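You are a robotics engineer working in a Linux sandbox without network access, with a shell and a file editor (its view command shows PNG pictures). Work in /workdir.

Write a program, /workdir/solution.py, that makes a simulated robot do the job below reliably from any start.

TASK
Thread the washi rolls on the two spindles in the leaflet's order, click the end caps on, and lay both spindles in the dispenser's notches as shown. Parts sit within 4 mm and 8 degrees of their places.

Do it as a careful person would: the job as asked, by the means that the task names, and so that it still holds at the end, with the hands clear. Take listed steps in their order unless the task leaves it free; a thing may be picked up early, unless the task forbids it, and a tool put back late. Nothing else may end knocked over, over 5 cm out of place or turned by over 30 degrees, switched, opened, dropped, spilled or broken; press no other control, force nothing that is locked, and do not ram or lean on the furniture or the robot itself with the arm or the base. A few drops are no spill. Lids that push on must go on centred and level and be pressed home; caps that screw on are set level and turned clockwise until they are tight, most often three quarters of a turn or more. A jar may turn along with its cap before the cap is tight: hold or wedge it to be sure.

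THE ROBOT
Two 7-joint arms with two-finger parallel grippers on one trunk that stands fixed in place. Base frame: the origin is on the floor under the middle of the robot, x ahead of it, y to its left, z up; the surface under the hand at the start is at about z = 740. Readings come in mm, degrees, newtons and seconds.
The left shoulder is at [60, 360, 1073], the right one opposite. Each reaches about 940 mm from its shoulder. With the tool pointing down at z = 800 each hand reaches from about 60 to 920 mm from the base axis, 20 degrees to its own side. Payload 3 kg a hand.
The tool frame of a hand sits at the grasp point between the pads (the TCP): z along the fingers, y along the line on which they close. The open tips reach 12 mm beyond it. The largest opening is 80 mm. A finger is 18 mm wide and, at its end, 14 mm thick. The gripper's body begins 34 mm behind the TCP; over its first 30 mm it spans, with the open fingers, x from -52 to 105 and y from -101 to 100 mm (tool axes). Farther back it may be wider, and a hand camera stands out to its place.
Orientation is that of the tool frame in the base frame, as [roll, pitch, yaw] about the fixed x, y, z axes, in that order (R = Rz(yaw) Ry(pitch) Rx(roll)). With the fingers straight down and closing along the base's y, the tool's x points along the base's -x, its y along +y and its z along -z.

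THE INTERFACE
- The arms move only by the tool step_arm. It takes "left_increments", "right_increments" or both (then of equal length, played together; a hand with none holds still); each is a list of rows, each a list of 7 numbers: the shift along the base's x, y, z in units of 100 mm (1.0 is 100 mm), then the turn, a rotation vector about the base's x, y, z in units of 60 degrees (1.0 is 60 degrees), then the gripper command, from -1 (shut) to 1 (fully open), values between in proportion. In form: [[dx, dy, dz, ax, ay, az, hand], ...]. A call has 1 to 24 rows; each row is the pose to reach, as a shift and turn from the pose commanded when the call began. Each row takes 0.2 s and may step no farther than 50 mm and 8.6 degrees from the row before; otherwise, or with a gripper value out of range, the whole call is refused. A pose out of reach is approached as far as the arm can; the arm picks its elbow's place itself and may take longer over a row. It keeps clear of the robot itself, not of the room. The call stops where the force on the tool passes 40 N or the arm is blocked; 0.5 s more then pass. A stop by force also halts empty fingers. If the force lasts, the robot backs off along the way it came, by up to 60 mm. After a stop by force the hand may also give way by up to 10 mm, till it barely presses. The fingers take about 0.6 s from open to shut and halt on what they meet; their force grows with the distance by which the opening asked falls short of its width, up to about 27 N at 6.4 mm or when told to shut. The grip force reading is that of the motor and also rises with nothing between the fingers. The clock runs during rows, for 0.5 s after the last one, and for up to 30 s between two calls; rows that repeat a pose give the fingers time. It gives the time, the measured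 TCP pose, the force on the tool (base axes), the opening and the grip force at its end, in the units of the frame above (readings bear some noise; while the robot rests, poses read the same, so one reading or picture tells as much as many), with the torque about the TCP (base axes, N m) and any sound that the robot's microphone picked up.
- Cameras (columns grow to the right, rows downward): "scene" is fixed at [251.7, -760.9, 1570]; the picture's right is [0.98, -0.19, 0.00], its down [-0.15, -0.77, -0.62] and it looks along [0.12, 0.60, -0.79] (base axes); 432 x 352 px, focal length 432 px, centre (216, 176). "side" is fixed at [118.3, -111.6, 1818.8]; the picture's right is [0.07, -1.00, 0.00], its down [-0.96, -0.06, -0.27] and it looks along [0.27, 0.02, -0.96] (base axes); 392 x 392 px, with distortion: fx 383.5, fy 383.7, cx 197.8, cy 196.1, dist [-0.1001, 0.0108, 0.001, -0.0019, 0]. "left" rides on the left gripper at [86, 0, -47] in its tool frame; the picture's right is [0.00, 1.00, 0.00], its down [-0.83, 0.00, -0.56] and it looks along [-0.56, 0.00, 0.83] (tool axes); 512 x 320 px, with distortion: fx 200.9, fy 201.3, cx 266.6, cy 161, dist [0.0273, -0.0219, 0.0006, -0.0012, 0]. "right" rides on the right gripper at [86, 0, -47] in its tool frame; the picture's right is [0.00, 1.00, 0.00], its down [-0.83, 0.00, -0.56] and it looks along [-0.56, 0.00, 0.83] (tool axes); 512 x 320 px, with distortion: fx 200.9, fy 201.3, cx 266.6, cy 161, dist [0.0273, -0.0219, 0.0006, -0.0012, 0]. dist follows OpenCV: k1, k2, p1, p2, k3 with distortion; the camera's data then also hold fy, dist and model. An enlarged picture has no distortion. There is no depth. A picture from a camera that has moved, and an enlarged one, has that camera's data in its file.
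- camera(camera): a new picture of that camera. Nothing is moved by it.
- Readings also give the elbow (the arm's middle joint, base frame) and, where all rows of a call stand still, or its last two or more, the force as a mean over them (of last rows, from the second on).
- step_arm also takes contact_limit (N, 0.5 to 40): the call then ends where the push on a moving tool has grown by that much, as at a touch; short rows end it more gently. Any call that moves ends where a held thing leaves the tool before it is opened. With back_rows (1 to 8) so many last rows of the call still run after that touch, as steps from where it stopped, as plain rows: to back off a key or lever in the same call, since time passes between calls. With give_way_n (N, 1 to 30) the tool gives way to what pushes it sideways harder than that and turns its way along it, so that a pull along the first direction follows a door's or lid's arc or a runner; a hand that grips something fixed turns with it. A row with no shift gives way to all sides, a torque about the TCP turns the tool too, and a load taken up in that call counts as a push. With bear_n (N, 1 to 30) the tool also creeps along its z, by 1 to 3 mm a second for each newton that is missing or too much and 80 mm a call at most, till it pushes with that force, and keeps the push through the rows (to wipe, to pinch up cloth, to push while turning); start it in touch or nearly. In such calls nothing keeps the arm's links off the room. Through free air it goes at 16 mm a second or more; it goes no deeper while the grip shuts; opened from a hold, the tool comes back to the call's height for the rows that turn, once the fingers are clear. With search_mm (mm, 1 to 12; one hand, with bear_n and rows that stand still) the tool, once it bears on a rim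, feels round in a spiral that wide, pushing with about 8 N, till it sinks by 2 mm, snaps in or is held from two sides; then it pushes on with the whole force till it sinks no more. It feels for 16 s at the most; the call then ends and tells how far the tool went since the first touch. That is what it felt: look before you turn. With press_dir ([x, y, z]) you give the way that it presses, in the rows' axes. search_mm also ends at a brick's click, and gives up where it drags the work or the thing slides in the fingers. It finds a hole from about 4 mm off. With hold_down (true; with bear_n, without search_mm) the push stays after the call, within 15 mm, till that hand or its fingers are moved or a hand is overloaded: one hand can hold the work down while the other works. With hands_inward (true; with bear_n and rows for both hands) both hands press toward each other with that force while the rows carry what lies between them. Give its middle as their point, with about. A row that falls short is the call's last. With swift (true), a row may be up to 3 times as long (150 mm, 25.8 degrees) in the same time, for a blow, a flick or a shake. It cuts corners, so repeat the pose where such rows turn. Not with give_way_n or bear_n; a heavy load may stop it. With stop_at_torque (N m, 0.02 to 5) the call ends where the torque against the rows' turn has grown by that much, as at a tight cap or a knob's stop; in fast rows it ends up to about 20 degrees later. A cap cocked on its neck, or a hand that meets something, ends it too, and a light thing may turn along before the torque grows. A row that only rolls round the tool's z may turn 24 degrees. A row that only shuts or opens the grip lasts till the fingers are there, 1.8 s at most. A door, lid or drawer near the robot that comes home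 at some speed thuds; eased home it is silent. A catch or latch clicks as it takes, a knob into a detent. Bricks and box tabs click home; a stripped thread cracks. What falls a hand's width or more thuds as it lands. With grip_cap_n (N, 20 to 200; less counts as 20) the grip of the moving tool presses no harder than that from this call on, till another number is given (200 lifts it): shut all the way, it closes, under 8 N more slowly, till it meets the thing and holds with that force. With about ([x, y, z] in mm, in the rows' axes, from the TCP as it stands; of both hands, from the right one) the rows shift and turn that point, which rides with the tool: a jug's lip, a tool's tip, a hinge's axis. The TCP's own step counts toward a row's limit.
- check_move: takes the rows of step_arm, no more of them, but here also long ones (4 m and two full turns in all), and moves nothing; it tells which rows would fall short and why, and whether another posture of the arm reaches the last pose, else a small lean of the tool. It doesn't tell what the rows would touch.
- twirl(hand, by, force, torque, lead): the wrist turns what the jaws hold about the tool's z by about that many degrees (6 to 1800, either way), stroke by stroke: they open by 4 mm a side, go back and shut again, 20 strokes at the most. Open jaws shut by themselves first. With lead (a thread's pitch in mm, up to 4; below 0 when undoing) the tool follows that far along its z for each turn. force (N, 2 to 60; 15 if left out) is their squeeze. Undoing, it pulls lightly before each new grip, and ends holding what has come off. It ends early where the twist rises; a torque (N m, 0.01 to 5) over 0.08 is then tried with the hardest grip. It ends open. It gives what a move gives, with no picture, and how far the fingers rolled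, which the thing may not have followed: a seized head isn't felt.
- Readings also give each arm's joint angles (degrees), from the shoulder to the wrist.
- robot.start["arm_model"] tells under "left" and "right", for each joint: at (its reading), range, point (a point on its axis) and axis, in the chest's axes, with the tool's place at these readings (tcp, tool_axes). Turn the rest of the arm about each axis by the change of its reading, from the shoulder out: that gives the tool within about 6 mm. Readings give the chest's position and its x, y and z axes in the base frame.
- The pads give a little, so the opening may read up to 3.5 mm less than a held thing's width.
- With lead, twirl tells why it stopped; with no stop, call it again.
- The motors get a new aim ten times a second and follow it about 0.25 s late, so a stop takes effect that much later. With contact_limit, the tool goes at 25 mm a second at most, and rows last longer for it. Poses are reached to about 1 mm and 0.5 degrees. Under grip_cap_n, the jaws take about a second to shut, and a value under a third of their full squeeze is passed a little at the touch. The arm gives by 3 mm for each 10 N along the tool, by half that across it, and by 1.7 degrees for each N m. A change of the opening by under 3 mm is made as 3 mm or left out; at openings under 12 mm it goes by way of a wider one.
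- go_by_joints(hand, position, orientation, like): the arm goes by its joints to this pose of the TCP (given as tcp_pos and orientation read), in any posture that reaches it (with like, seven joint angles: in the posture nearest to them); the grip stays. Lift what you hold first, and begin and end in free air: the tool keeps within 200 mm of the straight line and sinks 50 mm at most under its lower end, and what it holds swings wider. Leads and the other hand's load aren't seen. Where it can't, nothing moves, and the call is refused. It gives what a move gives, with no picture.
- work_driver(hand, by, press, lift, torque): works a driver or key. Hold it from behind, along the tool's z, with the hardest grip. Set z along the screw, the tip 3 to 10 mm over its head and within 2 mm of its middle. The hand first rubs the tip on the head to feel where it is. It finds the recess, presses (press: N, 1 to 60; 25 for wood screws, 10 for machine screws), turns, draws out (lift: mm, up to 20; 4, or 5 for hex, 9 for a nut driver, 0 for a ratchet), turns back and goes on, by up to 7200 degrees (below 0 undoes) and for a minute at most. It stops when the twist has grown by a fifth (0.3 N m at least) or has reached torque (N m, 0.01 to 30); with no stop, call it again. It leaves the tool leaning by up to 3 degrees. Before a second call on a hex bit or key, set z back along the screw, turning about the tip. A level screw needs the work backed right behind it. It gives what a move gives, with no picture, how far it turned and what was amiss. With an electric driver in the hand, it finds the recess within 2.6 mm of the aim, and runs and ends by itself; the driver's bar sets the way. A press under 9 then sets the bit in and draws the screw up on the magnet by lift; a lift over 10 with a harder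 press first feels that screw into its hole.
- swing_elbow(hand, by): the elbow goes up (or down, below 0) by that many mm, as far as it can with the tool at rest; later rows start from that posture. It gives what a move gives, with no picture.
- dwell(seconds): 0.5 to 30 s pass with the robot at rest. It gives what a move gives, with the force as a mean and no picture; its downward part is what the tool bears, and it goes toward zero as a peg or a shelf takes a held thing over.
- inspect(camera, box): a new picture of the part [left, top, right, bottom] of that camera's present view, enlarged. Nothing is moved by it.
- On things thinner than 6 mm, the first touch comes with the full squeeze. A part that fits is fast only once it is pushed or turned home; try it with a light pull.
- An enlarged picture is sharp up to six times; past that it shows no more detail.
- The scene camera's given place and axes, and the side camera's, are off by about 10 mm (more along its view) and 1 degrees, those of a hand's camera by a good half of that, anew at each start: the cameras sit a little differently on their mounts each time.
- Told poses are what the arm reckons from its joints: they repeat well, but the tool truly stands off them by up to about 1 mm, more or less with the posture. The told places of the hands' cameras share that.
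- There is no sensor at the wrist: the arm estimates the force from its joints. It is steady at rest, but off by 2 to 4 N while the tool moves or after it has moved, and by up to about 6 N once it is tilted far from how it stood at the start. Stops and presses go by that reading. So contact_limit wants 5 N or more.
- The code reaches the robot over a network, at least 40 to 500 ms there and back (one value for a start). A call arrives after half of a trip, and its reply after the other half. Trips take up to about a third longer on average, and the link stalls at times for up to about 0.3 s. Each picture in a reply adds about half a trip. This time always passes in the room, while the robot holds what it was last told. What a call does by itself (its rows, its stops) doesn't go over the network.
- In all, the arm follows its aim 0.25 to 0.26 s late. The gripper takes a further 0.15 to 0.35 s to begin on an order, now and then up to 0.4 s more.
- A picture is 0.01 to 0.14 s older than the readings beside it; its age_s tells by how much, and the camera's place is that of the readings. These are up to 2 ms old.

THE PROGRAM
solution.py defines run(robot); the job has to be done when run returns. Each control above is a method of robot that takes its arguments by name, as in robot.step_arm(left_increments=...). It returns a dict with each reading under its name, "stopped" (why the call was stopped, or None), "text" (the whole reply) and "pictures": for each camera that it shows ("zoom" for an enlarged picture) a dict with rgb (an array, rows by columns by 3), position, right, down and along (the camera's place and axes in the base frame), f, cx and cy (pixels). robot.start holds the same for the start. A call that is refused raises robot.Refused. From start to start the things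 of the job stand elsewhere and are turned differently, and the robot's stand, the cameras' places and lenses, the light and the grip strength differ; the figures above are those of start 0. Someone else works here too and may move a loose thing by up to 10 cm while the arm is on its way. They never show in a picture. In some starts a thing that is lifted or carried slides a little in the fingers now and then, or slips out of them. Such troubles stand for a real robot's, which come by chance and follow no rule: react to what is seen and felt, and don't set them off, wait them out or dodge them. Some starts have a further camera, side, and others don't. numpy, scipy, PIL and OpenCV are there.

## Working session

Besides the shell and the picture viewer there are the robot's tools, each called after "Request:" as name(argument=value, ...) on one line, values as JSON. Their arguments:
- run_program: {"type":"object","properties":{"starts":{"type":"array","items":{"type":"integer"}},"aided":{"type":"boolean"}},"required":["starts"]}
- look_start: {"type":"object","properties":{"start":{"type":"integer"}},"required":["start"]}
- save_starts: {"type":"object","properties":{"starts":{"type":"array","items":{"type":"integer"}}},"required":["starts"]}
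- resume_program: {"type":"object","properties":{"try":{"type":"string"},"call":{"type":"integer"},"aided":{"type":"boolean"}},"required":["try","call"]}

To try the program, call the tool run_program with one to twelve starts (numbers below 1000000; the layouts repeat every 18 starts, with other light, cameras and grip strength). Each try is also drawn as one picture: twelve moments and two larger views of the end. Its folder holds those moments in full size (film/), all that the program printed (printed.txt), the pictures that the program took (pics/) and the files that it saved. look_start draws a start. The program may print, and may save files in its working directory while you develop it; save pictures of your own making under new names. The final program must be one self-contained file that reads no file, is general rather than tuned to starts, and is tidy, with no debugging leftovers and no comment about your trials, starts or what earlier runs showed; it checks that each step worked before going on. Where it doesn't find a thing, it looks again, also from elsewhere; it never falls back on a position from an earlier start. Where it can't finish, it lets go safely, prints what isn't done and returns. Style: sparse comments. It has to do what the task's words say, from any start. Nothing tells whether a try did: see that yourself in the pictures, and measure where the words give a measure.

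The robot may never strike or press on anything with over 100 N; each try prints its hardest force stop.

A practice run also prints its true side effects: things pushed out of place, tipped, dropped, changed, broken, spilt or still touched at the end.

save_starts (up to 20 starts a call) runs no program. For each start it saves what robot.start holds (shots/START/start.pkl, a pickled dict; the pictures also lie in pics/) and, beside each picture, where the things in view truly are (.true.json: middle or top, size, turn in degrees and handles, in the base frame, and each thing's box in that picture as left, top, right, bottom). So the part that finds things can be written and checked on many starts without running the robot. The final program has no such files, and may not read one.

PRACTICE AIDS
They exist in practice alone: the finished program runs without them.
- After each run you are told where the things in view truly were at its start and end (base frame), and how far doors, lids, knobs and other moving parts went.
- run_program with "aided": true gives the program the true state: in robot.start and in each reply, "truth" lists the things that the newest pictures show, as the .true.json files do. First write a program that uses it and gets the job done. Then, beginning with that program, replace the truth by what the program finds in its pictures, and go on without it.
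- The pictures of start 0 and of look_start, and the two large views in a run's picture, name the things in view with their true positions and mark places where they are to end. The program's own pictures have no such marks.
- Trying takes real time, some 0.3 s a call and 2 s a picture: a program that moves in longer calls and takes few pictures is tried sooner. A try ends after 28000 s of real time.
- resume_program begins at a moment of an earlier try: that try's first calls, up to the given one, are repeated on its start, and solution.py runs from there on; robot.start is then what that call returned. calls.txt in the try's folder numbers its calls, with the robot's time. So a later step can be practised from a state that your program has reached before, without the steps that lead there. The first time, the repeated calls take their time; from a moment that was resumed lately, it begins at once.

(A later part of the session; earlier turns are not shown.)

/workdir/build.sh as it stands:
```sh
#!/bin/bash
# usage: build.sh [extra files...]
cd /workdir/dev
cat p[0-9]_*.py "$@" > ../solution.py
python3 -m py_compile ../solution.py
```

```bash
cd /workdir/dev; cat p7_room.py
```

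```text
# ---------------------------------------------------------------- the room

class Part:
    """A thing of the job. Its pose is None while it is held, or has to be looked for."""

    def __init__(self, name, shape):
        self.name, self.shape = name, shape
        self.pose, self.former, self.last, self.goal, self.socket = None, None, None, None, None
        self.count, self.alarms = 0, 0

    def lose(self):
        if self.pose:
            self.pose, self.former, self.last = None, self.pose, self.pose.p

    @property
    def flat(self):
        return self.shape.length < 20

    @property
    def level_roll(self):
        return self.shape is ROLL and self.pose.upright

    @property
    def rough(self):
        """The shape by which it is looked for."""
        return loaded(self.count, True) if self.count else self.shape

    def sits(self, pose, slack=4):
        middle = self.shape.middle
        return norm(self.pose(middle) - pose(middle)) < slack and angle(self.pose.axis, pose.axis) < 8


class Room:
    CEILING, WALL = 134.0, 590.0

    def __init__(self, mat):
        self.mat = mat
        self.leaflet, self.leaflet_half = Pose([MAT_HALF[0] + 35, 0, -MAT_THICK]), self.WALL
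        self.rolls = {colour: Part(f"{colour} roll", ROLL) for colour in TAPES}
        self.caps = [Part("cap", CAP) for _ in ORDER]
        self.sockets = [Part("socket", SOCKET) for _ in ORDER]
        self.spindles = [Part("spindle", SPINDLE) for _ in ORDER]
        self.dispenser = Part("dispenser", DISPENSER)
        self.parts = [*self.rolls.values(), *self.caps, *self.sockets, *self.spindles, self.dispenser]

    def missing(self, parts=None):
        return [part for part in self.parts if part.pose is None and (parts is None or part in parts)]

    def loose(self):
        return [part for part in (*self.rolls.values(), *self.caps) if part in self.parts]

    def others(self, *parts):
        return [(other.shape, other.pose) for other in self.parts if other.pose and other not in parts]

    def slabs(self, *parts):
        return [slab for shape, pose in self.others(*parts) for slab in shape.slabs(pose)]

    def haunts(self, *parts):
        """Slabs where the missing parts last stood, and may still."""
        lost = [other for other in self.missing() if other.former and other not in parts]
        return [slab for other in lost for slab in other.shape.slabs(other.former)]

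    def in_dispenser(self, points):
        pose = self.dispenser.pose
        return pose is not None and (abs(pose.inv()(points)[..., :2]) < DISPENSER_HALF).all(-1)

    def ground(self, points):
        off_board = (abs(self.mat.inv()(points)[..., :2]) > MAT_HALF + 3).any(-1)
        return self.mat.p[2] + np.where(self.in_dispenser(points), FLOOR, -MAT_THICK * off_board)

    def bears(self, points):
        """Whether a thing could rest there."""
        return min(gap(points, self.slabs()), (points[:, 2] - self.ground(points)).min()) < 18

    def discs(self, view):
        """Where a picture shows something round that isn't known yet."""
        discs = [p for _, p in find_discs(view, self.mat) if not self.in_dispenser(p)]
        for height in (FLOOR, *WALL_TOPS) if self.dispenser.pose else ():
            found = find_discs(view, self.dispenser.pose.moved(height * UP), DISPENSER_HALF + 40)
            overhang = 9 if height > FLOOR else 1
            discs += [p for _, p in found if gap(p[None], DISPENSER.slabs(self.dispenser.pose)) < overhang]
        for p in discs:
            known = gap(p[None] + 7 * UP, self.slabs()) < 5 or view.hidden(p[None] + 13 * UP, self.others())[0]
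            if not known and self.over_leaflet(p[None], 0) > -40:
                yield p

    def leaflet_rim(self):
        return (self.mat * self.leaflet)(LEAFLET.points * [1, self.leaflet_half / LEAFLET_HALF, 1])

    def over_leaflet(self, points, beside=18):
        x, y, z = (self.mat * self.leaflet).inv()(points).T
        heights = z - np.minimum((x + 3) * LEAFLET_SLOPE, 275)
        return np.min(heights, initial=np.inf, where=abs(y) < self.leaflet_half + beside)

    def to_wall(self, points):
        return self.WALL - self.mat.inv()(points)[:, 1].max()

    def clearance(self, points, slabs):
        return min(gap(points, slabs), 0.6 * self.over_leaflet(points), self.to_wall(points))

    def raised(self, pose, body):
        """The pose, or one above it from which the body clears all that stands on the table."""
        points = pose(body)
        lifts = 0, self.mat.p[2] + self.CEILING - points[:, 2].min(), 25 - self.over_leaflet(points, 70)
        return pose.moved(UP * max(lifts))

    def berth(self, side):
        """Where the hand of that side (1 left, -1 right) waits."""
        return Pose([610, self.mat.p[1] + 440 * side - 25, 1060], tool_down(180))

    def rests(self, point):
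        """How a flat part may lie near a point: on the dispenser, the board or the table, or over the board's edge."""
        if point[2] > self.mat.p[2] + FLOOR / 2:
            return [Pose(point)]
        local = self.mat.inv()(point)
        out = abs(local[:2]) - MAT_HALF
        levels = (0, out.max() < 12), (MAT_THICK, out.max() > 10)
        poses = [Pose([*point[:2], self.mat.p[2] - drop]) for drop, possible in levels if possible]
        for i in (0, 1):
            if -14 < out[i] < 32:
                way = self.mat.R[:, i] * np.sign(local[i])
                poses.append(along([*(point - 6 * way)[:2], self.mat.p[2] - 2], UP + 0.42 * way))
        return poses


# ---------------------------------------------------------------- planning

Way = collections.namedtuple("Way", "cost hand tool held width opening")


def grip_at(height, tilt):
    """The tool's pose in a round part's frame, with the middle of the pads on its axis."""
    R = tool_down(0, tilt)
    return Pose(UP * height - 3 * R[:, 2], R)


def fingertips(tilt, point=None):
    """How a level face through a point of the tool lies in the tool frame; by default, through the fingertips."""
    R = tool_down(0, tilt)
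    return Pose(-R @ (point or [-9 * np.sign(tilt), 0, 12]), R).inv()


def spins(pose, seat):
    """The tool poses, fingers more or less down, that have a round part at that pose when it sits so in the fingers."""
    turns = np.arange(0, 360, 10)
    if not pose.upright:
        level = azimuth(pose.R.T @ np.cross(UP, pose.axis)) - azimuth(seat.R[1])
        turns = [level + lean + half for lean in (0, 12, -12, 24, -24) for half in (0, 180)]
    tools = (pose * Pose(R=rot_z(t)) * seat.inv() for t in turns)
    return [tool for tool in tools if tool.axis[2] < -0.55]


def flipped(shape, pose):
    return pose * Pose(UP * shape.length, np.diag([1.0, -1.0, -1.0]))


class Planner:
    """Chooses the hand, the grip and the turn of the wrist for taking a part and putting it somewhere."""
    TILTS = (0, 10, -10, 20, -20, 30, -30, 45, -45)

    def __init__(self, room, hands):
        self.room, self.hands, self.failed = room, hands, []

    def grips(self, part, pose):
        """Height along the part, tilt against it, width there, the fingers' opening and the cost of that grip."""
        if part.flat:
            height, width = part.shape.length / 2, 2 * part.shape.radius
        else:
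            height, width = (86, 28) if not part.count else (106, 10) if part.count < 6 else (84.5, 44)
        grips = [(height, tilt, abs(tilt) / 8) for tilt in self.TILTS]
        if part.count > 5:
            grips = [(height, tilt, abs(tilt + 45) / 8) for tilt in (-45, -37, -53)]
        if not pose.upright:
            places = [(height, 0)] if part.flat else [(54.5, 0), (76, 4), (33, 4)]
            grips = [(h, side * (90 + tilt), cost + abs(tilt) / 8)
                     for h, cost in places for tilt in self.TILTS[:7] for side in (1, -1)] + grips
        plays = ((14, 0), (7, 8)) if pose.upright else ((14, 0), (24, 2), (7, 8))
        return [(h, tilt, width, width + play, cost + extra) for play, extra in plays for h, tilt, cost in grips]

    def cost(self, hand, tool, opening, work, slabs):
        """How awkward it is to come straight down to this tool pose; work is what it deals with, slabs all else."""
        room, skin = self.room, gripper_skin(opening)
        points = tool(skin)
        if (points[:, 2] - room.ground(points)).min() < 1 or gap(points, work) < 2:
            return np.inf
        if (free := room.clearance(points, slabs)) < 3:
            return np.inf
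        strain = hand.arm.strain(tool, room)
        if strain < np.inf:
            strain = max(strain, hand.arm.strain(room.raised(tool.moved(50 * UP), skin), room))
        eye, sight = (tool * hand.lens.camera).p + 25 * UP, tool([[0, 0, 0], [15, 0, 0]])
        blind = gap(np.linspace(sight, [eye] * 2, 12).reshape(-1, 3), slabs) == 0
        across = max(0, -hand.side * room.mat.inv()(tool.p)[1] - 130) / 25
        tried = sum(10 * (angle(tool.R[:, 0], other.R[:, 0]) < 25) + 2 * (angle(tool.axis, other.axis) < 7)
                    for other in self.failed if norm(tool.p - other.p) < 15)
        return strain + max(0, 12 - free) + 10 * abs(tool.R[2, 1]) + 8 * blind + across + tried

    def best(self, hand, tools, opening, work, slabs):
        tools = sorted(tools, key=lambda tool: abs(wrap(azimuth(tool.R[:, 0]) - hand.inward(tool.p))))
        best = (np.inf, None)
        for tool in tools:
            if 120 < norm((tool.p - 210 * tool.axis - hand.arm.shoulder)[:2]) < 850:
                best = min(best, (self.cost(hand, tool, opening, work, slabs), tool), key=lambda t: t[0])
            if best[0] < 0.8:
                break
        return best

    def clear_of_ground(self, tool, opening, slabs):
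        """The pose raised, by a little at most, so that the fingertips clear what the part lies on."""
        tips = tool(gripper_skin(opening)[gripper_skin(opening)[:, 2] > 11])
        lift = np.clip((self.room.ground(tips) + 2 - tips[:, 2]).max(), 0, 11)
        up = (UP - tool.R[2, 1] * tool.R[:, 1]) / (1 - tool.R[2, 1] ** 2)
        clear = (z for z in (lift, lift + 3, lift + 6) if z < 12 and gap(tips + z * up, slabs) > 3)
        return tool.moved(up * next(clear, lift))

    def put(self, hand, part, seat, width, target, base=None):
        """The best tool pose for having the part at the target."""
        work = part.shape.slabs(target) + (base.shape.slabs(base.pose) if base else [])
        slabs = self.room.slabs(part, base) + self.room.haunts(part)
        cost, tool = self.best(hand, spins(target, seat), width + 10, work, slabs)
        hides_base = base and part.flat and angle(seat.inv()(hand.lens.camera.p), UP) < 22
        return cost + 30 * bool(hides_base), tool

    def move(self, part, pose, target, base=None, known=None):
        """The best way to take a part so that it can be put at the target. known keeps what holds for any target."""
        best, known, slabs = Way(np.inf, *[None] * 5), {} if known is None else known, self.room.slabs(part)
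        poses = [pose, flipped(part.shape, pose)] if part.flat and not pose.upright else [pose]
        choices = list(itertools.product(self.grips(part, pose), poses))
        for hand in sorted(self.hands, key=lambda h: max(norm(q.p - h.arm.shoulder) for q in (pose, target))):
            for i, ((height, tilt, width, opening, cost), held) in enumerate(choices):
                seat = grip_at(height, tilt).inv()
                if cost + 1.5 < best.cost and known.get((hand, i), [0])[0] < best.cost and spins(target, seat):
                    if (hand, i) not in known:
                        tools = [self.clear_of_ground(tool, opening, slabs) for tool in spins(held, seat)]
                        known[hand, i] = self.best(hand, tools, opening, part.shape.slabs(held), slabs)
                    taking, tool = known[hand, i]
                    if cost + taking < best.cost:
                        putting, _ = self.put(hand, part, tool.inv() * held, width, target, base)
                        if cost + taking + putting < best.cost:
                            best = Way(cost + taking + putting, hand, tool, held, width, opening)
        return best

    def press(self, spindle):
        """The hand and tool pose with the fingertips 6 mm over a spindle's cap, either side of its pin."""
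        best, over = (np.inf,), spindle.pose * Pose(UP * (SHOULDER + CAP.length + 7))
        for tilt, hand in itertools.product(self.TILTS[:5], self.hands):
            cost, tool = self.best(hand, spins(over, fingertips(tilt)), 16, [], self.room.slabs(spindle))
            best = min(best, (cost + abs(tilt) / 3 - 2 * (not hand.parked), hand, tool), key=lambda t: t[0])
            if best[0] < 2:
                break
        return best

    def ways_out(self, part):
        """Level shifts that take a hemmed-in part into the open, first those after which it can be gripped."""
        room, skin, middle = self.room, part.pose(part.shape.skin), part.pose(part.shape.middle)
        core = middle + 0.85 * (skin - middle)
        slabs = [slab for slab in room.slabs(part) if slab[2] + slab[-1] > skin[:, 2].min() + 4]
        tall = [slab for slab in slabs if slab[2] + slab[-1] > room.mat.p[2] + 40]

        def freedom(shift):
            blocked = sum(gap(core + t * shift, slabs) == 0 for t in (0.2, 0.4, 0.7, 1))
            step = abs(room.ground(core + shift) - room.ground(middle)).mean()
            return min(gap(skin + shift, tall), 80) + min(gap(skin + shift, slabs), 25) - 60 * blocked - 10 * step

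        shifts = [distance * heading(way) for distance in (25, 45, 70) for way in range(0, 360, 15)]
        shifts.sort(key=freedom, reverse=True)
        for shift in shifts[:16]:
            if self.move(part, part.pose.moved(shift), part.pose.moved(shift)).cost < 40:
                yield shift
        yield from shifts[:6]

    def drag(self, part):
        """The hand, opening, tool pose and shift for drawing a part free by a finger in its hole or on its top."""
        room, shape, slabs, top = self.room, part.shape, self.room.slabs(part), part.pose(part.shape.skin)[:, 2].max()
        if part.level_roll:
            places = part.pose([shape.middle])
            holds = [(opening, [0, side * (opening / 2 + 7), 6]) for opening in (36, 76) for side in (1, -1)]
        else:
            places = part.pose([shape.middle, *circle(12, 5, 6)] if part.flat else np.outer([54, 30, 80], UP))
            holds = [(14, None)]
        for shift in self.ways_out(part):
            for tilt, hand, (opening, point) in itertools.product(self.TILTS, self.hands, holds):
                seat, skin = fingertips(tilt, point), gripper_skin(opening)
                tools = [tool for p in places for tool in spins(Pose([*p[:2], top]), seat)[::1 if point else 2]]
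                sweep = np.linspace(shift + 5 * unit(shift), 0, 7)
                tools = [tool for tool in tools if all(room.clearance(tool(skin) + s, slabs) > 3 for s in sweep)]
                cost, tool = self.best(hand, tools, opening, [], slabs)
                if cost < 40:
                    return hand, opening, tool, shift
        return None

    def slide(self):
        """The least shift that takes the dispenser clear of the sockets, and the hand and tool pose for it."""
        room, pose = self.room, self.room.dispenser.pose
        slabs, axes = room.slabs(room.dispenser), np.array([socket.pose.p for socket in room.sockets])
        for distance, way in itertools.product((10, 15, 20, 25, 30), range(0, 360, 15)):
            shift = distance * heading(way)
            there = pose.moved(shift)
            if gap(axes, DISPENSER.slabs(there)) > 33 and gap(there(DISPENSER.points), slabs) > 4:
                tools = [pose * Pose([x, y, 76], tool_down(side))
                         for x in (-52.7, 52.7) for y in (18, 64) for side in (90, 270)]
                costs = [(max(self.cost(hand, q, 24, [], slabs) for q in (tool, tool.moved(shift))), hand, tool)
                         for hand in self.hands for tool in tools]
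                cost, hand, tool = min(costs, key=lambda t: t[0])
                if cost < 25:
                    return shift, hand, tool
        return None

    def spots(self, part, pose, near):
        """Free places on the board for a part, the best first. A flat part on its rim is leant so that it tips over."""
        room, slabs, spots = self.room, self.room.slabs(part) + self.room.haunts(part), []
        for x, y in itertools.product((0, -35, 35, -70, 70, -105, 105), np.arange(-360, 361, 40)):
            p = room.mat([x, y, 0])
            if pose.upright and not part.count:
                poses = [Pose(p)]
            elif not part.flat:
                axes = [unit(heading(a) - 0.08 * UP * (not part.count)) for a in np.arange(0, 360, 30)]
                over = p + UP * part.shape.radius
                poses = [along(over - (BALANCE - 15) * heading(azimuth(a)) - 15 * a, a) for a in axes]
            else:
                poses = [along(p + UP * 0.6 * part.shape.radius, UP + 0.75 * heading(a)) for a in (0, 90, 180, 270)]
            for spot in poses:
                if (free := gap(spot(part.shape.skin), slabs)) > 22:
                    cost = norm((p - near)[:2]) / 100 + max(0, 70 - free) / 10 + abs(x) / 45 + 2 * abs(spot.axis[1])
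                    spots.append((cost, spot))
        return [spot for _, spot in sorted(spots, key=lambda t: t[0])]

    def relay(self, part, target, base, worth):
        """The way to a free spot from which a part can go to the target, and that spot, if it's worth the cost."""
        best, known = (worth, None, None), {}
        for tried, spot in enumerate(self.spots(part, part.pose, (part.pose.p + target.p) / 2)):
            if (way := self.move(part, part.pose, spot, known=known)).cost < best[0]:
                onward = self.move(part, Pose(spot.p) if part.flat else spot, target, base)
                best = min(best, (way.cost + onward.cost, way, spot), key=lambda t: t[0])
            if best[1] and best[0] < 6 + tried / 3:
                break
        return best[1:]
```

```bash
cd /workdir/dev; sed -n 1,330p p8_job.py
```

```text
# ---------------------------------------------------------------- looking round

class Scout:
    """Moves the hands through the free air over the table, and finds the parts with their cameras."""
    LOOKOUTS = (((0, 200, 0), (-40, 330, 0), (70, 90, 0), (-70, 40, 0)),
                ((90, 320, -45), (-130, 220, 45), (120, 170, 50), (20, 40, -55), (-60, 420, 20), (-190, 90, 0)))
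    SIGHTS = ((95, 30, 200, 0), (95, -10, 300, 0), (40, 10, 200, 0), (20, 20, 280, 0.75),
              (-20, 20, 280, -0.75), (-40, -10, 200, 0), (-95, 30, 300, 0), (-95, 0, 200, 0))

    def __init__(self, robot):
        self.rig = Rig(robot)
        self.hands = self.rig.hands
        mat, score = find_mat([View(robot.start["pictures"][name]) for name in ("scene", "left", "right")])
        self.room, self.sure, self.unreached = Room(mat), score > 0.25, []

    def cross(self, hand, goal):
        """Over everything to a pose. A change of lean swings the elbow out, so it is made in short stages."""
        def aloft(pose):
            return hand.arm.drawn_in(self.room.raised(pose, body))

        body = hand.body()
        hand.rise(self.room.raised(hand.aim, body).p[2])
        path = [aloft(pose) for pose in hand.route(aloft(goal))]
        stride = 4 if angle(path[0].axis, path[-1].axis) > 35 else len(path)
        for i in range(1, len(path), stride):
            if stopped := hand.follow(path[i:i + stride]):
                raise Trouble(f"the {hand.name} hand stopped on its way: {stopped}")
            hand.lift_elbow(4 if self.room.to_wall(hand.reading("elbow")[None]) < 220 else 15)

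    def park(self, hand):
        if not hand.parked:
            self.cross(hand, self.room.berth(hand.side))
            hand.straighten()
            hand.parked = True

    def fly(self, hand, goal):
        """To a pose, or as near above it as is clear of everything, with the other hand out of the way."""
        self.park(self.hands[hand is self.hands[0]])
        if hand.part is None and hand.elbow_lean > 22:
            self.park(hand)
        self.cross(hand, goal)

    def visit(self, hand, point, distance, sides, pitches=(30, 20, 10, 0, -10), aside=0.0):
        """Takes the camera to where it sees the point, if it can get there."""
        for pose in hand.viewpoints(point, distance, sides, pitches, self.room.mat.p[2] + 150, aside):
            if any(norm(pose.offset(other)) < 8 for other in self.unreached):
                continue
            if self.room.clearance(pose(hand.body()), []) > 20 and hand.arm.strain(pose, self.room) < 8:
                self.unreached.append(pose)
                self.fly(hand, pose)
                self.unreached.pop()
                return True
        return False

    def close_ups(self, points):
        """Enlarged pictures of a place from two sides, taken as they are asked for."""
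        middle, count = points.mean(0), 0
        hands = sorted(self.hands, key=lambda hand: norm(middle - hand.arm.shoulder) + 150 * hand.parked)
        for hand, turned in itertools.product(hands, (55, -55, 0)):
            sides = [hand.inward(middle) + turned * k for k in (1, 1.5, 0.5)]
            if count < 2 and self.visit(hand, middle, 200, sides, (10, 0, 20, -10, 30)):
                if view := hand.zoom(points, 22):
                    count += 1
                    yield view

    def lookouts(self, hands):
        return [(hand, self.room.mat([x, y * hand.side, 0]), 180 + lean * hand.side)
                for places in self.LOOKOUTS for hand in hands for x, y, lean in places]

    def find_board(self):
        views = []
        for hand, y in itertools.product(self.hands, (300, 100)):
            self.cross(hand, Pose([560, y * hand.side, 1100], tool_down(180, 20)))
            views.append(hand.picture())
            self.cross(hand, Pose([560, 330 * hand.side, 1100], tool_down(180)))
        self.room.mat, score = find_mat(views + [View(self.rig.call("camera", camera="scene")["pictures"]["scene"])])
        if score < 0.2:
            raise Trouble("the board wasn't found")

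    def calibrate(self, hand):
        """Finds the camera's mount from a roll seen from many sides. Gives the board's height and a wide picture."""
        mat = self.room.mat
        for _, point, side in self.lookouts([hand]):
            if not self.visit(hand, point, 330, [side]):
                continue
            wide = hand.picture()
            discs = [p for score, p in find_discs(wide, mat) if score > 0.45]
            discs.sort(key=lambda p: norm(p - point) + 300 * (abs(mat.inv()(p)[:2]) > MAT_HALF - 40).any())
            for p in discs[:5]:
                if not (first := hand.zoom(p, 45)):
                    continue
                roll, score = fit([first], ROLL, Pose(p), (10, 10, 10, 4, 4, 1), (8, 5, 3, 1.5, 0.8))
                if score > 0.55:
                    views, inward = [first], hand.inward(p)
                    for turned, pitch, distance, aside in self.SIGHTS:
                        pitches = sorted((30, 20, 10, 0, -10), key=lambda other: abs(other - pitch))
                        if self.visit(hand, p, distance, [inward + turned, inward + 0.6 * turned], pitches, aside):
                            views.append(hand.zoom(p + 8 * UP, 45))
                    roll, error = calibrate(hand.mount, [view for view in views if view], roll)
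                    if error < 0.8 and angle(roll.axis, UP) < 5:
                        return roll.p[2], wide
                    break
        raise Trouble(f"the {hand.name} camera couldn't be calibrated")

    def review(self, hand, *spared):
        """Takes a wide picture and forgets the place of whatever is no longer there."""
        view, room = hand.picture(), self.room
        for part in room.parts:
            if part.pose and part.alarms < 3 and part not in (*room.sockets, *spared):
                others = room.others(part)
                if absent(view, part.rough, part.pose, others) and (zoom := hand.zoom(part.pose(part.shape.skin), 14)):
                    if fit([zoom], part.rough, part.pose, (8, 8, 4, 4, 4, 4), (8, 5, 3, 1.5, 0.8), others)[1] < 0.3:
                        part.alarms += 1
                        part.lose()
        return view

    def confirm(self, hand, shape, pose, others, slack):
        """Where a part is seen near a pose, from here or from elsewhere; None if it isn't."""
        here = [hand.zoom(pose(shape.skin), 14)] if hand else []
        for view in itertools.chain(filter(None, here), self.close_ups(pose(shape.skin))):
            seen, score = fit([view], shape, pose, (2, 2, 2, 2, 2, 2), (3, 2, 1, 0.8), others)
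            if score > 0.4 and norm(seen(shape.middle) - pose(shape.middle)) < slack:
                return seen
        return None

    def identify(self, hand, point):
        """Zooms in on something round and notes which part it is."""
        room, reaches = self.room, (8, 5, 3, 1.5, 0.8)
        view, others = hand.zoom(point + 8 * UP, 42), room.others()
        if not view:
            return

        def settle(shape):
            level = best_fit([view], shape, room.rests(point), reaches, others)
            if shape is SOCKET or not 0.25 < level[1] < 0.6:
                return level
            leaning = best_fit([view], shape, propped(level[0].p, view.camera.p), reaches, others, enough=0.75)
            return leaning if leaning[1] > max(0.55, level[1] + 0.1) else level

        pose, score = settle(ROLL)
        if score > 0.5:
            misfits = tape_misfits(view, pose, others)
            kind = [room.rolls[min(misfits, key=misfits.get)]]
        else:
            blue = face_colour(view, Pose(point), 12, 11)[2] / np.median(view.rgb[..., 2])
            kind = room.caps if blue > 1.15 else room.sockets if blue < 0.75 else []
            pose, score = settle(kind[0].shape) if kind else (None, 0)
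        kind = [part for part in kind if part in room.parts and (part.pose is None or part not in room.sockets)]
        if kind and score > 0.5:
            min(kind, key=lambda part: norm(part.pose.p - point) if part.pose else 0).pose = pose

    def find_wood(self, views):
        room, reaches = self.room, (12, 8, 5, 3, 1.5)

        def settle(part, poses, reaches):
            p = poses[0].p
            near = sorted(views, key=lambda view: -view.scale(p) * view.holds(view.project(p), 20))[:4]
            pose, score = best_fit(near, part.shape, poses, reaches, room.others(), enough=0.6)
            if score > 0.45:
                part.pose = pose

        if room.dispenser.pose is None:
            settle(room.dispenser, find_dispenser(views, room.mat), reaches)
        if any(not part.count for part in room.missing(room.spindles)):
            for pose in find_spindles(views, room.mat):
                lost = [part for part in room.missing(room.spindles) if not part.count]
                if lost and gap(pose([UP * 30]), room.slabs()) > 10:
                    nearest = min(lost, key=lambda part: 0 if part.last is None else norm(part.last - pose.p))
                    settle(nearest, [pose], reaches[2:])

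    def recover(self, part, views, tried):
        """Looks for a part that may lie any way up, or on other things."""
        room, shape, others, random = self.room, part.rough, self.room.others(), np.random.default_rng(len(views))
        places = room.mat(random.uniform([-215, -570, 0], [250, 570, 110], (350000, 3)))
        places = places[norm((places - part.last)[:, :2], axis=1) < 60 * len(views)]
        for other in tried:
            places = places[norm(places - other, axis=1) > 35]
        strange = functools.partial(strangeness, mat=room.mat, leaflet=room.leaflet_rim(), known=others,
                                    dark=part is room.rolls["black"])
        guess, merit = find_fallen(views, [strange(view) for view in views], shape, places[:32000])
        if merit < 0.15:
            return
        tried.append(guess(shape.middle))
        if not (zooms := list(self.close_ups(guess(shape.skin)))):
            return
        fields, near = [strange(view) for view in zooms], random.normal(tried[-1], 12, (300, 3))
        guesses = [find_fallen(zooms, fields, shape, near, sway)[0] for sway in (0.1, 1)] + [guess]
        leans = [unit(heading(a) + rise * UP) for rise in (2.2, 0.7, 0) for a in range(0, 360, 60)] if part.flat else []
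        lines = [(q(shape.middle), sign * q.axis) for q in guesses for sign in (1, -1)]
        lines += [(tried[-1], axis) for axis in (UP, *leans)]
        starts = [along(middle + axis * (z - shape.length / 2), axis) for z in (0, 7, -7) for middle, axis in lines]
        pose, score = best_fit(zooms, shape, starts, (10, 6, 4, 2, 1, 0.8), others, (8, 8, 8, 15, 15, 15), 0.7)
        if part.count > 5:
            pose = max(pose, flipped(shape, pose), key=functools.partial(cap_whiteness, zooms, shape))
            pose, score = best_fit(zooms, shape, [pose], (4, 2, 1, 0.8), others)
        if score > 0.45 and room.bears(pose(shape.skin)) and covered(zooms, fields, pose(shape.filling)).mean() > -0.2:
            if shape is ROLL:
                view = max(zooms, key=lambda view: abs(unit(view.camera.p - pose.p) @ pose.axis))
                facing = pose if (view.camera.p - pose.p) @ pose.axis > 0 else flipped(shape, pose)
                lost = [colour for colour, roll in room.rolls.items() if roll in room.missing()]
                part = room.rolls[min(lost, key=tape_misfits(view, facing, others).get)]
            part.pose = flipped(shape, pose) if part.flat and pose.axis[2] < 0 else pose

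    def check_goals(self):
        """A missing part that was last near where it should go may have got there, or be caught above it."""
        for part in self.room.missing():
            if part.goal and part.goal[0].pose:
                base, place = part.goal
                goal, shape = base.pose * place, part.rough
                if norm((goal(shape.middle) - part.last)[:2]) < 110:
                    top = max(20, base.shape.skin[:, 2].max() - place.p[2] + 4)
                    starts, others = [goal.moved(z * UP) for z in np.arange(0, top, 6)], self.room.others()
                    zooms = list(self.close_ups(np.vstack([starts[0](shape.skin), starts[-1](shape.skin)])))
                    pose, score = best_fit(zooms, shape, starts, (5, 3, 1.5, 0.8), others, (4, 4, 3, 8, 8, 8), 0.65)
                    part.pose = pose if score > 0.5 else None

    def search(self):
        """Looks from place after place until every part's pose is known."""
        room, views, tried = self.room, [], []
        self.check_goals()
        lookouts = self.lookouts(self.hands)
        if lasts := [part.last for part in room.missing() if part.last is not None]:
            lookouts.sort(key=lambda t: norm((t[1] - lasts[0])[:2]) + 0.2 * norm(t[0].arm.shoulder - lasts[0]))
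        for hand, point, side in lookouts:
            if not room.missing():
                break
            if not self.visit(hand, point, 330, [side]):
                continue
            views.append(self.review(hand))
            for p in room.discs(views[-1]):
                self.identify(hand, p)
            if len(views) >= 3:
                self.find_wood(views)
                for part in room.missing():
                    if part.pose is None and part.last is not None and part is not room.dispenser:
                        self.recover(part, views, tried)
        if room.missing():
            raise Trouble("not found: " + ", ".join(part.name for part in room.missing()))
        return views

    def survey(self):
        if not self.sure:
            self.find_board()
        heights, views = zip(*(self.calibrate(hand) for hand in self.hands[::-1]))
        mat, level = find_mat(views)[0], (20, 20, 0.01, 0.01, 0.01, 2)
        mat.p[2] = np.mean(heights)
        self.room.mat = fit(views, MAT, mat, level, (10, 5, 2))[0]
        views = [*views, *self.search()]
        self.room.mat = fit(views, MAT, self.room.mat, level, (10, 5, 2))[0]
        leaflet, score = find_leaflet(views, self.room.mat)
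        if score > 0.45:
            self.room.leaflet, self.room.leaflet_half = self.room.mat.inv() * leaflet, LEAFLET_HALF

    def measure(self, hand, part):
        """Takes a part's pose anew from close by. Gives the picture, unless the part is hidden in it."""
        others = self.room.others(part) + ([(hand.part.shape, hand.load)] if hand.part else [])
        view, reaches = hand.zoom(part.pose(part.shape.skin), 10), (4, 2, 1, 0.8)
        pose, score = best_fit([view], part.shape, [part.pose], reaches, others) if view else (None, 0)
        if part in self.room.sockets:
            part.pose = pose if score > 0.5 and norm(pose.p - part.pose.p) < 4 else part.pose
            return view
        if view and score < 0.4 and in_sight(view, part.shape, part.pose, others) < 0.35:
            return None
        if view and score < 0.55:
            starts = [part.pose.moved(7 * heading(a)) for a in (0, 90, 180, 270)]
            if part.flat and part.pose.upright:
                starts += propped(part.pose.p, view.camera.p)
            shifted = best_fit([view], part.shape, starts, (6, *reaches), others)
            pose, score = shifted if shifted[1] > max(0.5, score + 0.05) else (pose, score)
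        if score < 0.28:
            part.lose()
            raise Trouble(f"the {part.name} isn't where it was")
        part.pose = pose
        return view

    def measure_load(self, hand):
        """Takes the pose of the held part in the fingers anew."""
        load, R = hand.load, hand.pose.R
        view = hand.zoom(load(hand.part.shape.skin), 12)
        grasp = Pose(hand.pose.p)
        starts = [grasp.nudged(np.r_[R @ [x, 0, z], tilt * R[:, 1]]) * grasp.inv() * load
                  for tilt in (0, 12, -12, 25, -25) for x, z in ((0, 0), (0, 6), (6, 0), (-6, 0), (0, -6))]
        starts += [load.moved(-slip * UP) for slip in (12, 18, 24)]
        others, sigma = self.room.others(), (4, 4, 4, 7, 7, 7)
        pose, score = best_fit([view], hand.part.shape, starts, (4, 2, 1, 0.8), others, sigma, 0.58)
        if score < 0.3:
            raise Trouble(f"the {hand.part.name} can't be made out in the fingers")
        hand.seat = hand.pose.inv() * pose


# ---------------------------------------------------------------- the job

class Job(Scout):
    def __init__(self, robot):
        super().__init__(robot)
        self.planner = Planner(self.room, self.hands)

    def lower(self, hand, pose, early=0):
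        """Down to a pose; a touch is borne only on the last millimetres (early)."""
        if stopped := hand.feel(pose):
            if norm(hand.pose.p - pose.p) > early:
                self.planner.failed.append(pose)
                raise Trouble(f"the {hand.name} hand met something on its way down: {stopped}")
            hand.move(hand.aim.moved(1.5 * UP))

    def take(self, part, way):
        _, hand, tool, held, width, opening = way
        part.pose, seat, hand.opening = held, tool.inv() * held, opening
        self.fly(hand, tool.moved(40 * UP))
        self.review(hand, part)
        if self.room.missing():
            raise Trouble("something has been moved")
        slabs, planned = self.room.slabs(part), tool
        self.planner.failed.append(planned)
        for height in (22, 0):
            view = self.measure(hand, part)
            if height and angle(part.pose.axis, held.axis) > 12:
                raise Trouble(f"the {part.name} leans and needs another grip")
            tool = self.planner.clear_of_ground(part.pose * seat.inv(), opening, slabs)
            if self.room.clearance(tool(hand.body()), slabs) < 1:
                raise Trouble(f"there is no room at the {part.name}")
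            if height and view and part.level_roll:
                misfits = tape_misfits(view, part.pose, self.room.others(part))
                if self.room.rolls[min(misfits, key=misfits.get)] is not part:
                    part.lose()
                    raise Trouble(f"this isn't the {part.name}")
            self.lower(hand, tool.moved(height * UP), 0 if height else 10)
        hand.grip(0)
```

```bash
cd /workdir/dev; sed -n 331,600p p8_job.py; cat dbg.py prop.py
```

```text
        pose = part.pose
        part.lose()
        if not width - 5 < hand.width < width + 3:
            raise Trouble(f"the fingers missed the {part.name}")
        self.planner.failed.remove(planned)
        hand.part, hand.seat, hand.span = part, hand.pose.inv() * pose, width
        self.lift(hand, slabs)

    def lift(self, hand, slabs):
        """Raises what was just taken, first drawing it away from anything that it would brush on its way up."""
        body, load = hand.aim(hand.body()), hand.load(hand.part.shape.skin)
        tall = [slab for slab in slabs if slab[2] + slab[-1] > load[:, 2].max()]
        if hand.part.flat and load[:, 2].min() < self.room.mat.p[2] + 4 and gap(load, tall) < 4:
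            shifts = [2 * UP + distance * heading(way) for distance in (0, 3, 6) for way in range(0, 360, 30)]
            shift = max(shifts, key=lambda s: min(gap(body + s, tall), 4) + min(gap(body + s, slabs), 1) - norm(s) / 10)
            hand.move(hand.aim.moved(shift), 3)
        hand.move(hand.aim.moved(20 * UP), 10)

    def release(self, hand):
        part, pose = hand.part, hand.load
        hand.part, part.pose = None, pose
        hand.grip(hand.span + 10)
        hand.move(hand.aim.moved(20 * UP), 10)
        hand.rise(self.room.raised(hand.aim, hand.body()).p[2])

    def set_down(self, hand, spot):
        part = hand.part
        tool = self.planner.put(hand, part, hand.seat, hand.span, spot)[1]
        if tool is None:
            raise Trouble(f"the {part.name} can't be set down there")
        self.fly(hand, tool)
        with contextlib.suppress(Trouble):
            self.measure_load(hand)
        self.lower(hand, hand.placing(spot.moved(12 * UP)), 25)
        hand.feel(hand.placing(spot.moved(-3 * UP)), 6, 2)
        self.release(hand)
        if part.flat and angle(spot.axis, UP) > 5:
            part.lose()

    def shift(self, part, target, base, worth):
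        way, spot = self.planner.relay(part, target, base, worth)
        if way:
            self.take(part, way)
            self.set_down(way.hand, spot)
            self.search()
        return way

    def make_room(self, part):
        """Moves aside a loose thing that is in the fingers' way, or else draws the part into the open."""
        room, skin = self.room, part.pose(part.shape.skin)
        gaps = {other: gap(skin, other.shape.slabs(other.pose)) for other in room.loose() if other is not part}
        if any(gaps[other] < 25 and self.shift(other, other.pose, None, 80) for other in sorted(gaps, key=gaps.get)):
            return
        if skin[:, 2].max() < room.mat.p[2] + 70:
            self.drag(part)
        part.lose()

    def drag(self, part):
        if plan := self.planner.drag(part):
            hand, hand.opening, tool, shift = plan
            hooked, planned = part.level_roll, part.pose.p
            self.fly(hand, tool)
            self.measure(hand, part)
            tool = tool.moved(part.pose.p - planned)
            part.lose()
            self.lower(hand, tool.moved((0 if hooked else 4) * UP), 4)
            if hooked:
                hand.feel(hand.aim.moved(shift + 4.5 * unit(shift)), 9, 6)
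                hand.move(hand.aim.moved(-4.5 * unit(shift)))
            else:
                hand.play([hand.aim] * 6, bear_n=6, press_dir=[0, 0, -1])
                hand.move(hand.aim.moved(shift), 4, bear_n=6, press_dir=[0, 0, -1])
            part.last = part.last + shift
            hand.move(hand.aim.moved(20 * UP), 10)
            hand.rise(self.room.raised(hand.aim, hand.body()).p[2])

    def fetch(self, part, target, base):
        """Picks a part up in a grip that suits the target, by way of a stop on the board if there is no good one."""
        way = self.planner.move(part, part.pose, target, base)
        if way.cost > 25:
            self.shift(part, target, base, min(way.cost - 8, 80))
            way = self.planner.move(part, part.pose, target, base)
        if way.cost == np.inf:
            self.make_room(part)
            raise Trouble(f"the {part.name} is out of reach")
        self.take(part, way)
        return way.hand

    def insert(self, part, base, place, entry, slack):
        """Brings a part to a place in the base's frame, straight down from entry (mm) above it, and lets go."""
        hand = self.fetch(part, base.pose * place, base)
        tool = self.planner.put(hand, part, hand.seat, hand.span, base.pose * place, base)[1]
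        if tool is None:
            raise Trouble(f"the {part.name} is badly held")
        self.fly(hand, tool.moved((entry + 12) * UP))
        for _ in range(4):
            for _ in range(2):
                self.measure_load(hand)
                self.measure(hand, base)
                self.lower(hand, hand.placing((base.pose * place).moved(entry * UP)))
            target = base.pose * place
            hand.feel(hand.placing(target.moved(-1.5 * UP)), 7, 4)
            with contextlib.suppress(Trouble):
                self.measure_load(hand)
            if (hand.load(part.shape.middle) - target(part.shape.middle))[2] < slack:
                self.release(hand)
                return hand
            hand.move(hand.placing(target.moved(entry * UP)), 8)
        raise Trouble(f"the {part.name} didn't go in")

    def bring(self, part, base, place, entry, slack, fall=0):
        """Sees to it that a part is at a place in the base's frame; it is let go fall (mm) above it."""
        part.goal, hand = (base, place), None
        if not part.sits(base.pose * place, slack + 1):
            hand = self.insert(part, base, place.moved(fall * UP), entry - fall, slack)
        if base is self.room.dispenser and hand:
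            self.measure(hand, base)
        part.lose()
        part.pose = self.confirm(hand, part.rough, base.pose * place, self.room.others(), slack + 0.5)
        if part.pose is None:
            raise Trouble(f"the {part.name} isn't seen in its place")

    def clear_dispenser(self):
        """Slides the dispenser a little aside where the rolls couldn't pass it on a spindle."""
        room, dispenser = self.room, self.room.dispenser

        def tight():
            return gap(np.array([socket.pose.p for socket in room.sockets]), DISPENSER.slabs(dispenser.pose)) < 26

        if tight() and (plan := self.planner.slide()):
            shift, hand, tool = plan
            hand.opening, grip = 24.0, dispenser.pose.inv() * tool
            self.fly(hand, tool)
            self.measure(hand, dispenser)
            self.lower(hand, dispenser.pose * grip)
            hand.grip(0)
            start = hand.pose.p
            hand.feel(hand.aim.moved(shift), 15, 3)
            dispenser.pose = dispenser.pose.moved((hand.pose.p - start) * [1, 1, 0])
            hand.grip(24)
            hand.rise(room.raised(hand.aim, hand.body()).p[2])
            self.measure(hand, dispenser)
            if tight():
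                raise Trouble("the dispenser is still too near a socket")

    def clear_sockets(self):
        """Moves aside what couldn't be gripped once the spindles stand in the sockets."""
        room, standins = self.room, [Part("stand-in", loaded(5)) for _ in ORDER]
        for standin, socket in zip(standins, room.sockets):
            standin.pose = socket.pose
        for part in room.loose():
            if (distance := min(norm(part.pose.p - socket.pose.p) for socket in room.sockets)) < 130:
                room.parts += standins
                cost = self.planner.move(part, part.pose, part.pose).cost
                del room.parts[-len(standins):]
                if cost > 24 or distance < 48:
                    self.shift(part, part.pose, None, 80)

    def stand(self, spindle):
        if not spindle.sits(spindle.socket.pose):
            self.bring(spindle, spindle.socket, Pose(), 15, 3)

    def add(self, spindle, part):
        self.room.parts.remove(part)
        spindle.count += 1
        spindle.shape = loaded(spindle.count)

    def thread(self, spindle, roll):
        self.stand(spindle)
        rest = FLANGE_TOP + ROLL.length * spindle.count
        self.bring(roll, spindle, Pose(UP * rest), 121 - rest, 3.5, max(77 - rest, 3))
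        self.add(spindle, roll)

    def cap(self, spindle):
        room = self.room
        if spindle.count < 6:
            self.stand(spindle)
            top = spindle.pose(UP * SHOULDER)
            cap = min((cap for cap in room.loose() if cap.shape is CAP), key=lambda cap: norm(cap.pose.p - top))
            self.bring(cap, spindle, Pose(UP * SHOULDER), 26, 5)
            self.add(spindle, cap)
        for force in (26, 34, 38):
            if "snap" in self.rig.sounds:
                break
            cost, *plan = self.planner.press(spindle)
            if cost == np.inf:
                raise Trouble("the cap is out of reach")
            hand, tool = plan
            hand.opening, grip = 16.0, spindle.pose.inv() * tool
            self.fly(hand, tool)
            self.measure(hand, spindle)
            self.lower(hand, spindle.pose * grip)
            hand.feel((spindle.pose * grip).moved(-24 * UP), force, 2)
            hand.move(spindle.pose * grip, 8)
        if "snap" not in self.rig.sounds:
            raise Trouble("the cap didn't click")
        self.rig.sounds = ""

    def lay(self, spindle, notch):
        self.bring(spindle, self.room.dispenser, along(np.array(notch) - [BALANCE, 0, 0], [1, 0, 0]), 37, 3)

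    def let_go(self):
        """Empties both hands and lifts them clear."""
        for hand in self.hands:
            if part := hand.part:
                for spot in self.planner.spots(part, hand.load, hand.pose.p):
                    if hand.part and self.planner.put(hand, part, hand.seat, hand.span, spot)[0] < 25:
                        self.set_down(hand, spot)
            if hand.part:
                hand.feel(hand.aim.moved(UP * (TABLE - hand.pose(hand.body())[:, 2].min())), 6)
                self.release(hand)
                part.lose()
            if not hand.parked:
                hand.grip(max(hand.opening, hand.width + 10))
                hand.rise(self.room.raised(hand.aim, hand.body()).p[2])

    def attempt(self, step, *arguments):
        for tries in range(10):
            try:
                if tries:
                    self.let_go()
                if step != self.survey:
                    self.search()
                return step(*arguments)
            except Trouble as trouble:
                print(trouble)
        raise Trouble("too many tries")

    def steps(self):
        room = self.room
        middle = np.mean([room.rolls[colour].pose.p for colour in ORDER[0]], 0)
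        sockets = sorted(room.sockets, key=lambda socket: norm(socket.pose.p - middle))
        spindles = sorted(room.spindles, key=lambda spindle: spindle.pose.p @ (sockets[1].pose.p - sockets[0].pose.p))
        steps = [("making room at the dispenser", self.clear_dispenser), ("clearing the sockets", self.clear_sockets)]
        for spindle, socket in zip(spindles, sockets):
            spindle.socket = socket
            steps.append(("standing a spindle in its socket", self.stand, spindle))
        for spindle, colours in zip(spindles, ORDER):
            steps += [(f"threading the {colour} roll", self.thread, spindle, room.rolls[colour]) for colour in colours]
        steps += [(f"capping the {row} spindle", self.cap, spindle) for spindle, row in zip(spindles, ROWS)]
        for spindle, notch, row in zip(spindles, NOTCHES, ROWS):
            steps.append((f"laying the {row} spindle", self.lay, spindle, notch))
        return steps + [("checking the front spindle", self.lay, spindles[0], NOTCHES[0])]


def run(robot):
    job, steps = Job(robot), [("the whole job",)]
    try:
        job.attempt(job.survey)
        steps = job.steps()
        while steps:
            job.attempt(*steps[0][1:])
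            steps.pop(0)
    except (Trouble, robot.Refused) as trouble:
        print(f"Stopped: {trouble}. Not done: {'; '.join(step[0] for step in steps)}.")
    try:
        job.let_go()
        for hand in job.hands:
            job.park(hand)
    except (Trouble, robot.Refused) as trouble:
        print(f"The hands couldn't be parked: {trouble}")

import pickle, traceback, sys, time as _time, builtins
np.set_printoptions(precision=1, suppress=True, linewidth=200)
LOG = []
TAG = ['']
_OUT, _SAID = [], set()
def log(*a):
    _OUT.append(' '.join(str(x) for x in a))
def print(*a):
    log('!!', *a); LOG[-1]['room'] = ROOM(); m = ' '.join(str(x).split(': stopped')[0][:70] for x in a); (m in _SAID or 'review' in m or 'left the fing' in m or 'where it was' in m or builtins.print(m)); _SAID.add(m)
_call = Rig.call
def _logged(self, control, **a):
    r = _call(self, control, **a)
    self.n = getattr(self, 'n', 0) + 1
    if 'time_s' in r:
        h = a.get('hand') or ('left' if 'left_increments' in a else 'right')
        extra = {k: v for k, v in r.items() if not k.startswith(('left', 'right', 'chest', 'stop')) and k not in ('text', 'pictures', 'time_s', 'truth')}
        seen = self.__dict__.setdefault('seen', {})
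        extra = {k: v for k, v in extra.items() if k == 'heard' or seen.get(k) != v}; seen.update(extra)
        log(f"   #{self.n}{'' if control == 'step_arm' else control[0]} {h[0]} t{r['time_s']:.0f} {r[h+'_tcp_pos']} {[round(v) for v in r[h+'_orientation']]} Fz{r[h+'_force'][2]} w{r[h+'_grip_width']} J{[int(j) for j in r[h+'_joint angles']]}", (r['stopped'] or '').replace('the force on the tool changed by as much as was asked','TOUCH').split('; the commanded')[0][:200], extra or '')
    elif control in ('camera', 'inspect'):
        h = next((x for x in self.hands if x.name == a['camera']), None)
        if h:
            LOG.append(dict(tag=TAG[0], hand=h.name, n=self.n, pose=(h.pose.p, h.pose.R), aim=(h.aim.p, h.aim.R), width=h.width, mount=(h.mount[0].p, h.mount[0].R), zoom=control == 'inspect', truth=r.get('truth'), fits=[]))
        else:
            LOG.append(dict(tag='fixed', n=self.n, fits=[]))
    return r
Rig.call = _logged
def _name(shape):
    for k in ('ROLL', 'CAP', 'SOCKET', 'SPINDLE', 'DISPENSER', 'MAT'):
        if globals()[k] is shape: return k
    return next((f'L{n}' for n in range(7) if shape in (loaded(n), loaded(n, True))), '?')
_fit = fit
def fit(views, shape, pose, *a, **k):
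    q, s = _fit(views, shape, pose, *a, **k)
    if LOG: LOG[-1]['fits'].append((_name(shape), q.p, q.R, s, pose.p, pose.R))
    if TAG[0] != 'review' or s < .4:
        log(f"      fit {TAG[0]} pic{len(LOG)-1} {_name(shape)} {q.p} ax{q.axis*57.3} d{q.p-pose.p} s={s:.2f}")
    return q, s
def _trace(cls, name, show=lambda a, r: '', tag=False, pre=True):
    f = getattr(cls, name)
    def g(self, *a, **k):
        old = TAG[0]; t = _time.process_time()
        if tag: TAG[0] = name
        if pre: log('>', name, *[x.name for x in a if hasattr(x, 'name')])
        try:
            r = f(self, *a, **k)
        finally:
            TAG[0] = old
        if (s := show(a, r)) and old != 'relay': log('  <', name, s, f'cpu{_time.process_time()-t:.1f}')
        return r
    setattr(cls, name, g)
for _n in ('thread', 'cap', 'lay', 'stand', 'take', 'set_down', 'shift', 'release', 'clear_sockets', 'clear_dispenser', 'make_room'): _trace(Job, _n)
for _n in ('review', 'identify', 'find_wood', 'measure', 'measure_load', 'confirm', 'recover', 'check_goals'): _trace(Scout, _n, tag=True, pre=False)
_ff = find_fallen
def find_fallen(views, fields, shape, places, *sway):
    q, m = _ff(views, fields, shape, places, *sway)
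    if sway: return q, m
    log(f'      fallen {_name(shape)} views{len(views)} mid{q(shape.middle)} ax{q.axis*57.3} merit {m:.2f}')
    LOG[-1].setdefault('fallen', []).append((_name(shape), q.p, q.R, m, [v.k for v in views], ROOM()))
    return q, m
_JOB = []
ROOM = lambda: dict(leaf=(_JOB[0].room.leaflet.p, _JOB[0].room.leaflet.R, _JOB[0].room.leaflet_half), mat=(_JOB[0].room.mat.p, _JOB[0].room.mat.R), parts=[(x.name, _name(x.shape), x.pose and (x.pose.p, x.pose.R), x.last) for x in _JOB[0].room.parts])
_init = Job.__init__
def _i(self, robot): _JOB[:] = [self]; _init(self, robot)
Job.__init__ = _i
_vi = View.__init__
def _v(self, *a, **k): _vi(self, *a, **k); self.k = len(LOG) - 1
View.__init__ = _v
_att = Job.attempt
def _a(self, step, *a):
    LOG[-1]['room'] = ROOM()
    return _att(self, step, *a)
Job.attempt = _a
_trace(Scout, 'calibrate', lambda a, r: f'{r[0]:.1f} {Pose().offset(a[0].mount[0])}', tag=True)
_trace(Planner, 'relay', lambda a, r: f'{a[0].name} ' + (f'cost {r[0][0]:.1f} {r[0][1].name} spot {r[1].p} {r[1].axis}' if r[0] else 'none'), tag=True, pre=False)
_trace(Planner, 'move', lambda a, r: f'{a[0].name} cost {r[0]:.1f}' + (f' {r[1].name} side {azimuth(r[2].R[:,0]):.0f} pitch {np.degrees(np.arcsin(r[2].R[2,0])):.0f}' if r[1] else ''), pre=False)
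_tm = tape_misfits
def tape_misfits(view, pose, others=()):
    m = _tm(view, pose, others); o = sorted(m, key=m.get)
    tape, core = (face_colour(view, pose, r, 15, others) for r in (19.3, 15.75))
    log(f'      tape {TAG[0]} {o[0]} {m[o[0]]:.2f} {o[1]} {m[o[1]]:.2f} tape{tape} core{core} at{pose.p}')
    return m
_lose = Part.lose
def _l(self):
    if TAG[0] == 'review': print('review lost', self.name, self.pose.p, f'pic{len(LOG)-1}')
    _lose(self)
Part.lose = _l
_run = run
def run(robot):
    t = _time.time(); c = _time.process_time()
    try:
        _run(robot)
    except Exception:
        log(traceback.format_exc()); builtins.print(traceback.format_exc()[-600:])
    pickle.dump(LOG, open('views.pkl', 'wb'))
    open('log.txt', 'w').write('\n'.join(_OUT) + '\n')
    builtins.print('wall', round(_time.time() - t), 'cpu', round(_time.process_time() - c), 'pics', len(LOG))

_rng = np.random.default_rng()
def _dump(self, part, other):
    if getattr(part, 'dumped', 0): return
    room = self.room
    ways = sorted(range(0, 360, 30), key=lambda a: _rng.random() - min(30, gap(Pose(other.pose.p + 34 * heading(a))(ROLL.skin), room.slabs(part, other))) + 99 * (abs(room.mat.inv()(other.pose.p + 34 * heading(a))[:2]) > MAT_HALF - 25).any())
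    target = Pose(other.pose.p + _rng.uniform(28, 36) * heading(ways[0]) + 24 * UP)
    hand = self.fetch(part, target, None)
    tool = self.planner.put(hand, part, hand.seat, hand.span, target)[1]
    self.fly(hand, tool); self.lower(hand, tool)
    log('!! DROP', part.name, 'on', other.name)
    hand.part, part.last, part.dumped = None, hand.pose.p, 1
    hand.grip(hand.span + 16); hand.grip(hand.span + 16)
    hand.rise(room.raised(hand.aim, hand.body()).p[2])
def _out(self, part):
    builtins.print(part.name, 'tilt', round(angle(part.pose.axis, UP)))
    spot = self.planner.spots(part, Pose(), part.pose.p)[0]
    hand = self.fetch(part, spot, None)
    self.set_down(hand, spot)
    builtins.print('  out')
def _steps(self):
    room = self.room; steps = []
    for part in [room.rolls['orange'], room.caps[0], room.rolls['brown'], room.rolls['black'], room.rolls['teal']]:
        other = min((x for x in room.loose() if x is not part and x not in [room.rolls['orange'], room.caps[0], room.rolls['brown'], room.rolls['black'], room.rolls['teal']]), key=lambda x: norm(x.pose.p - part.pose.p))
        steps += [('dump', _dump, self, part, other), ('out', _out, self, part)]
    return steps
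Job.steps = _steps
```

```bash
cd /workdir; ./build.sh dbg.py prop.py && echo ok
```

```text
ok
```

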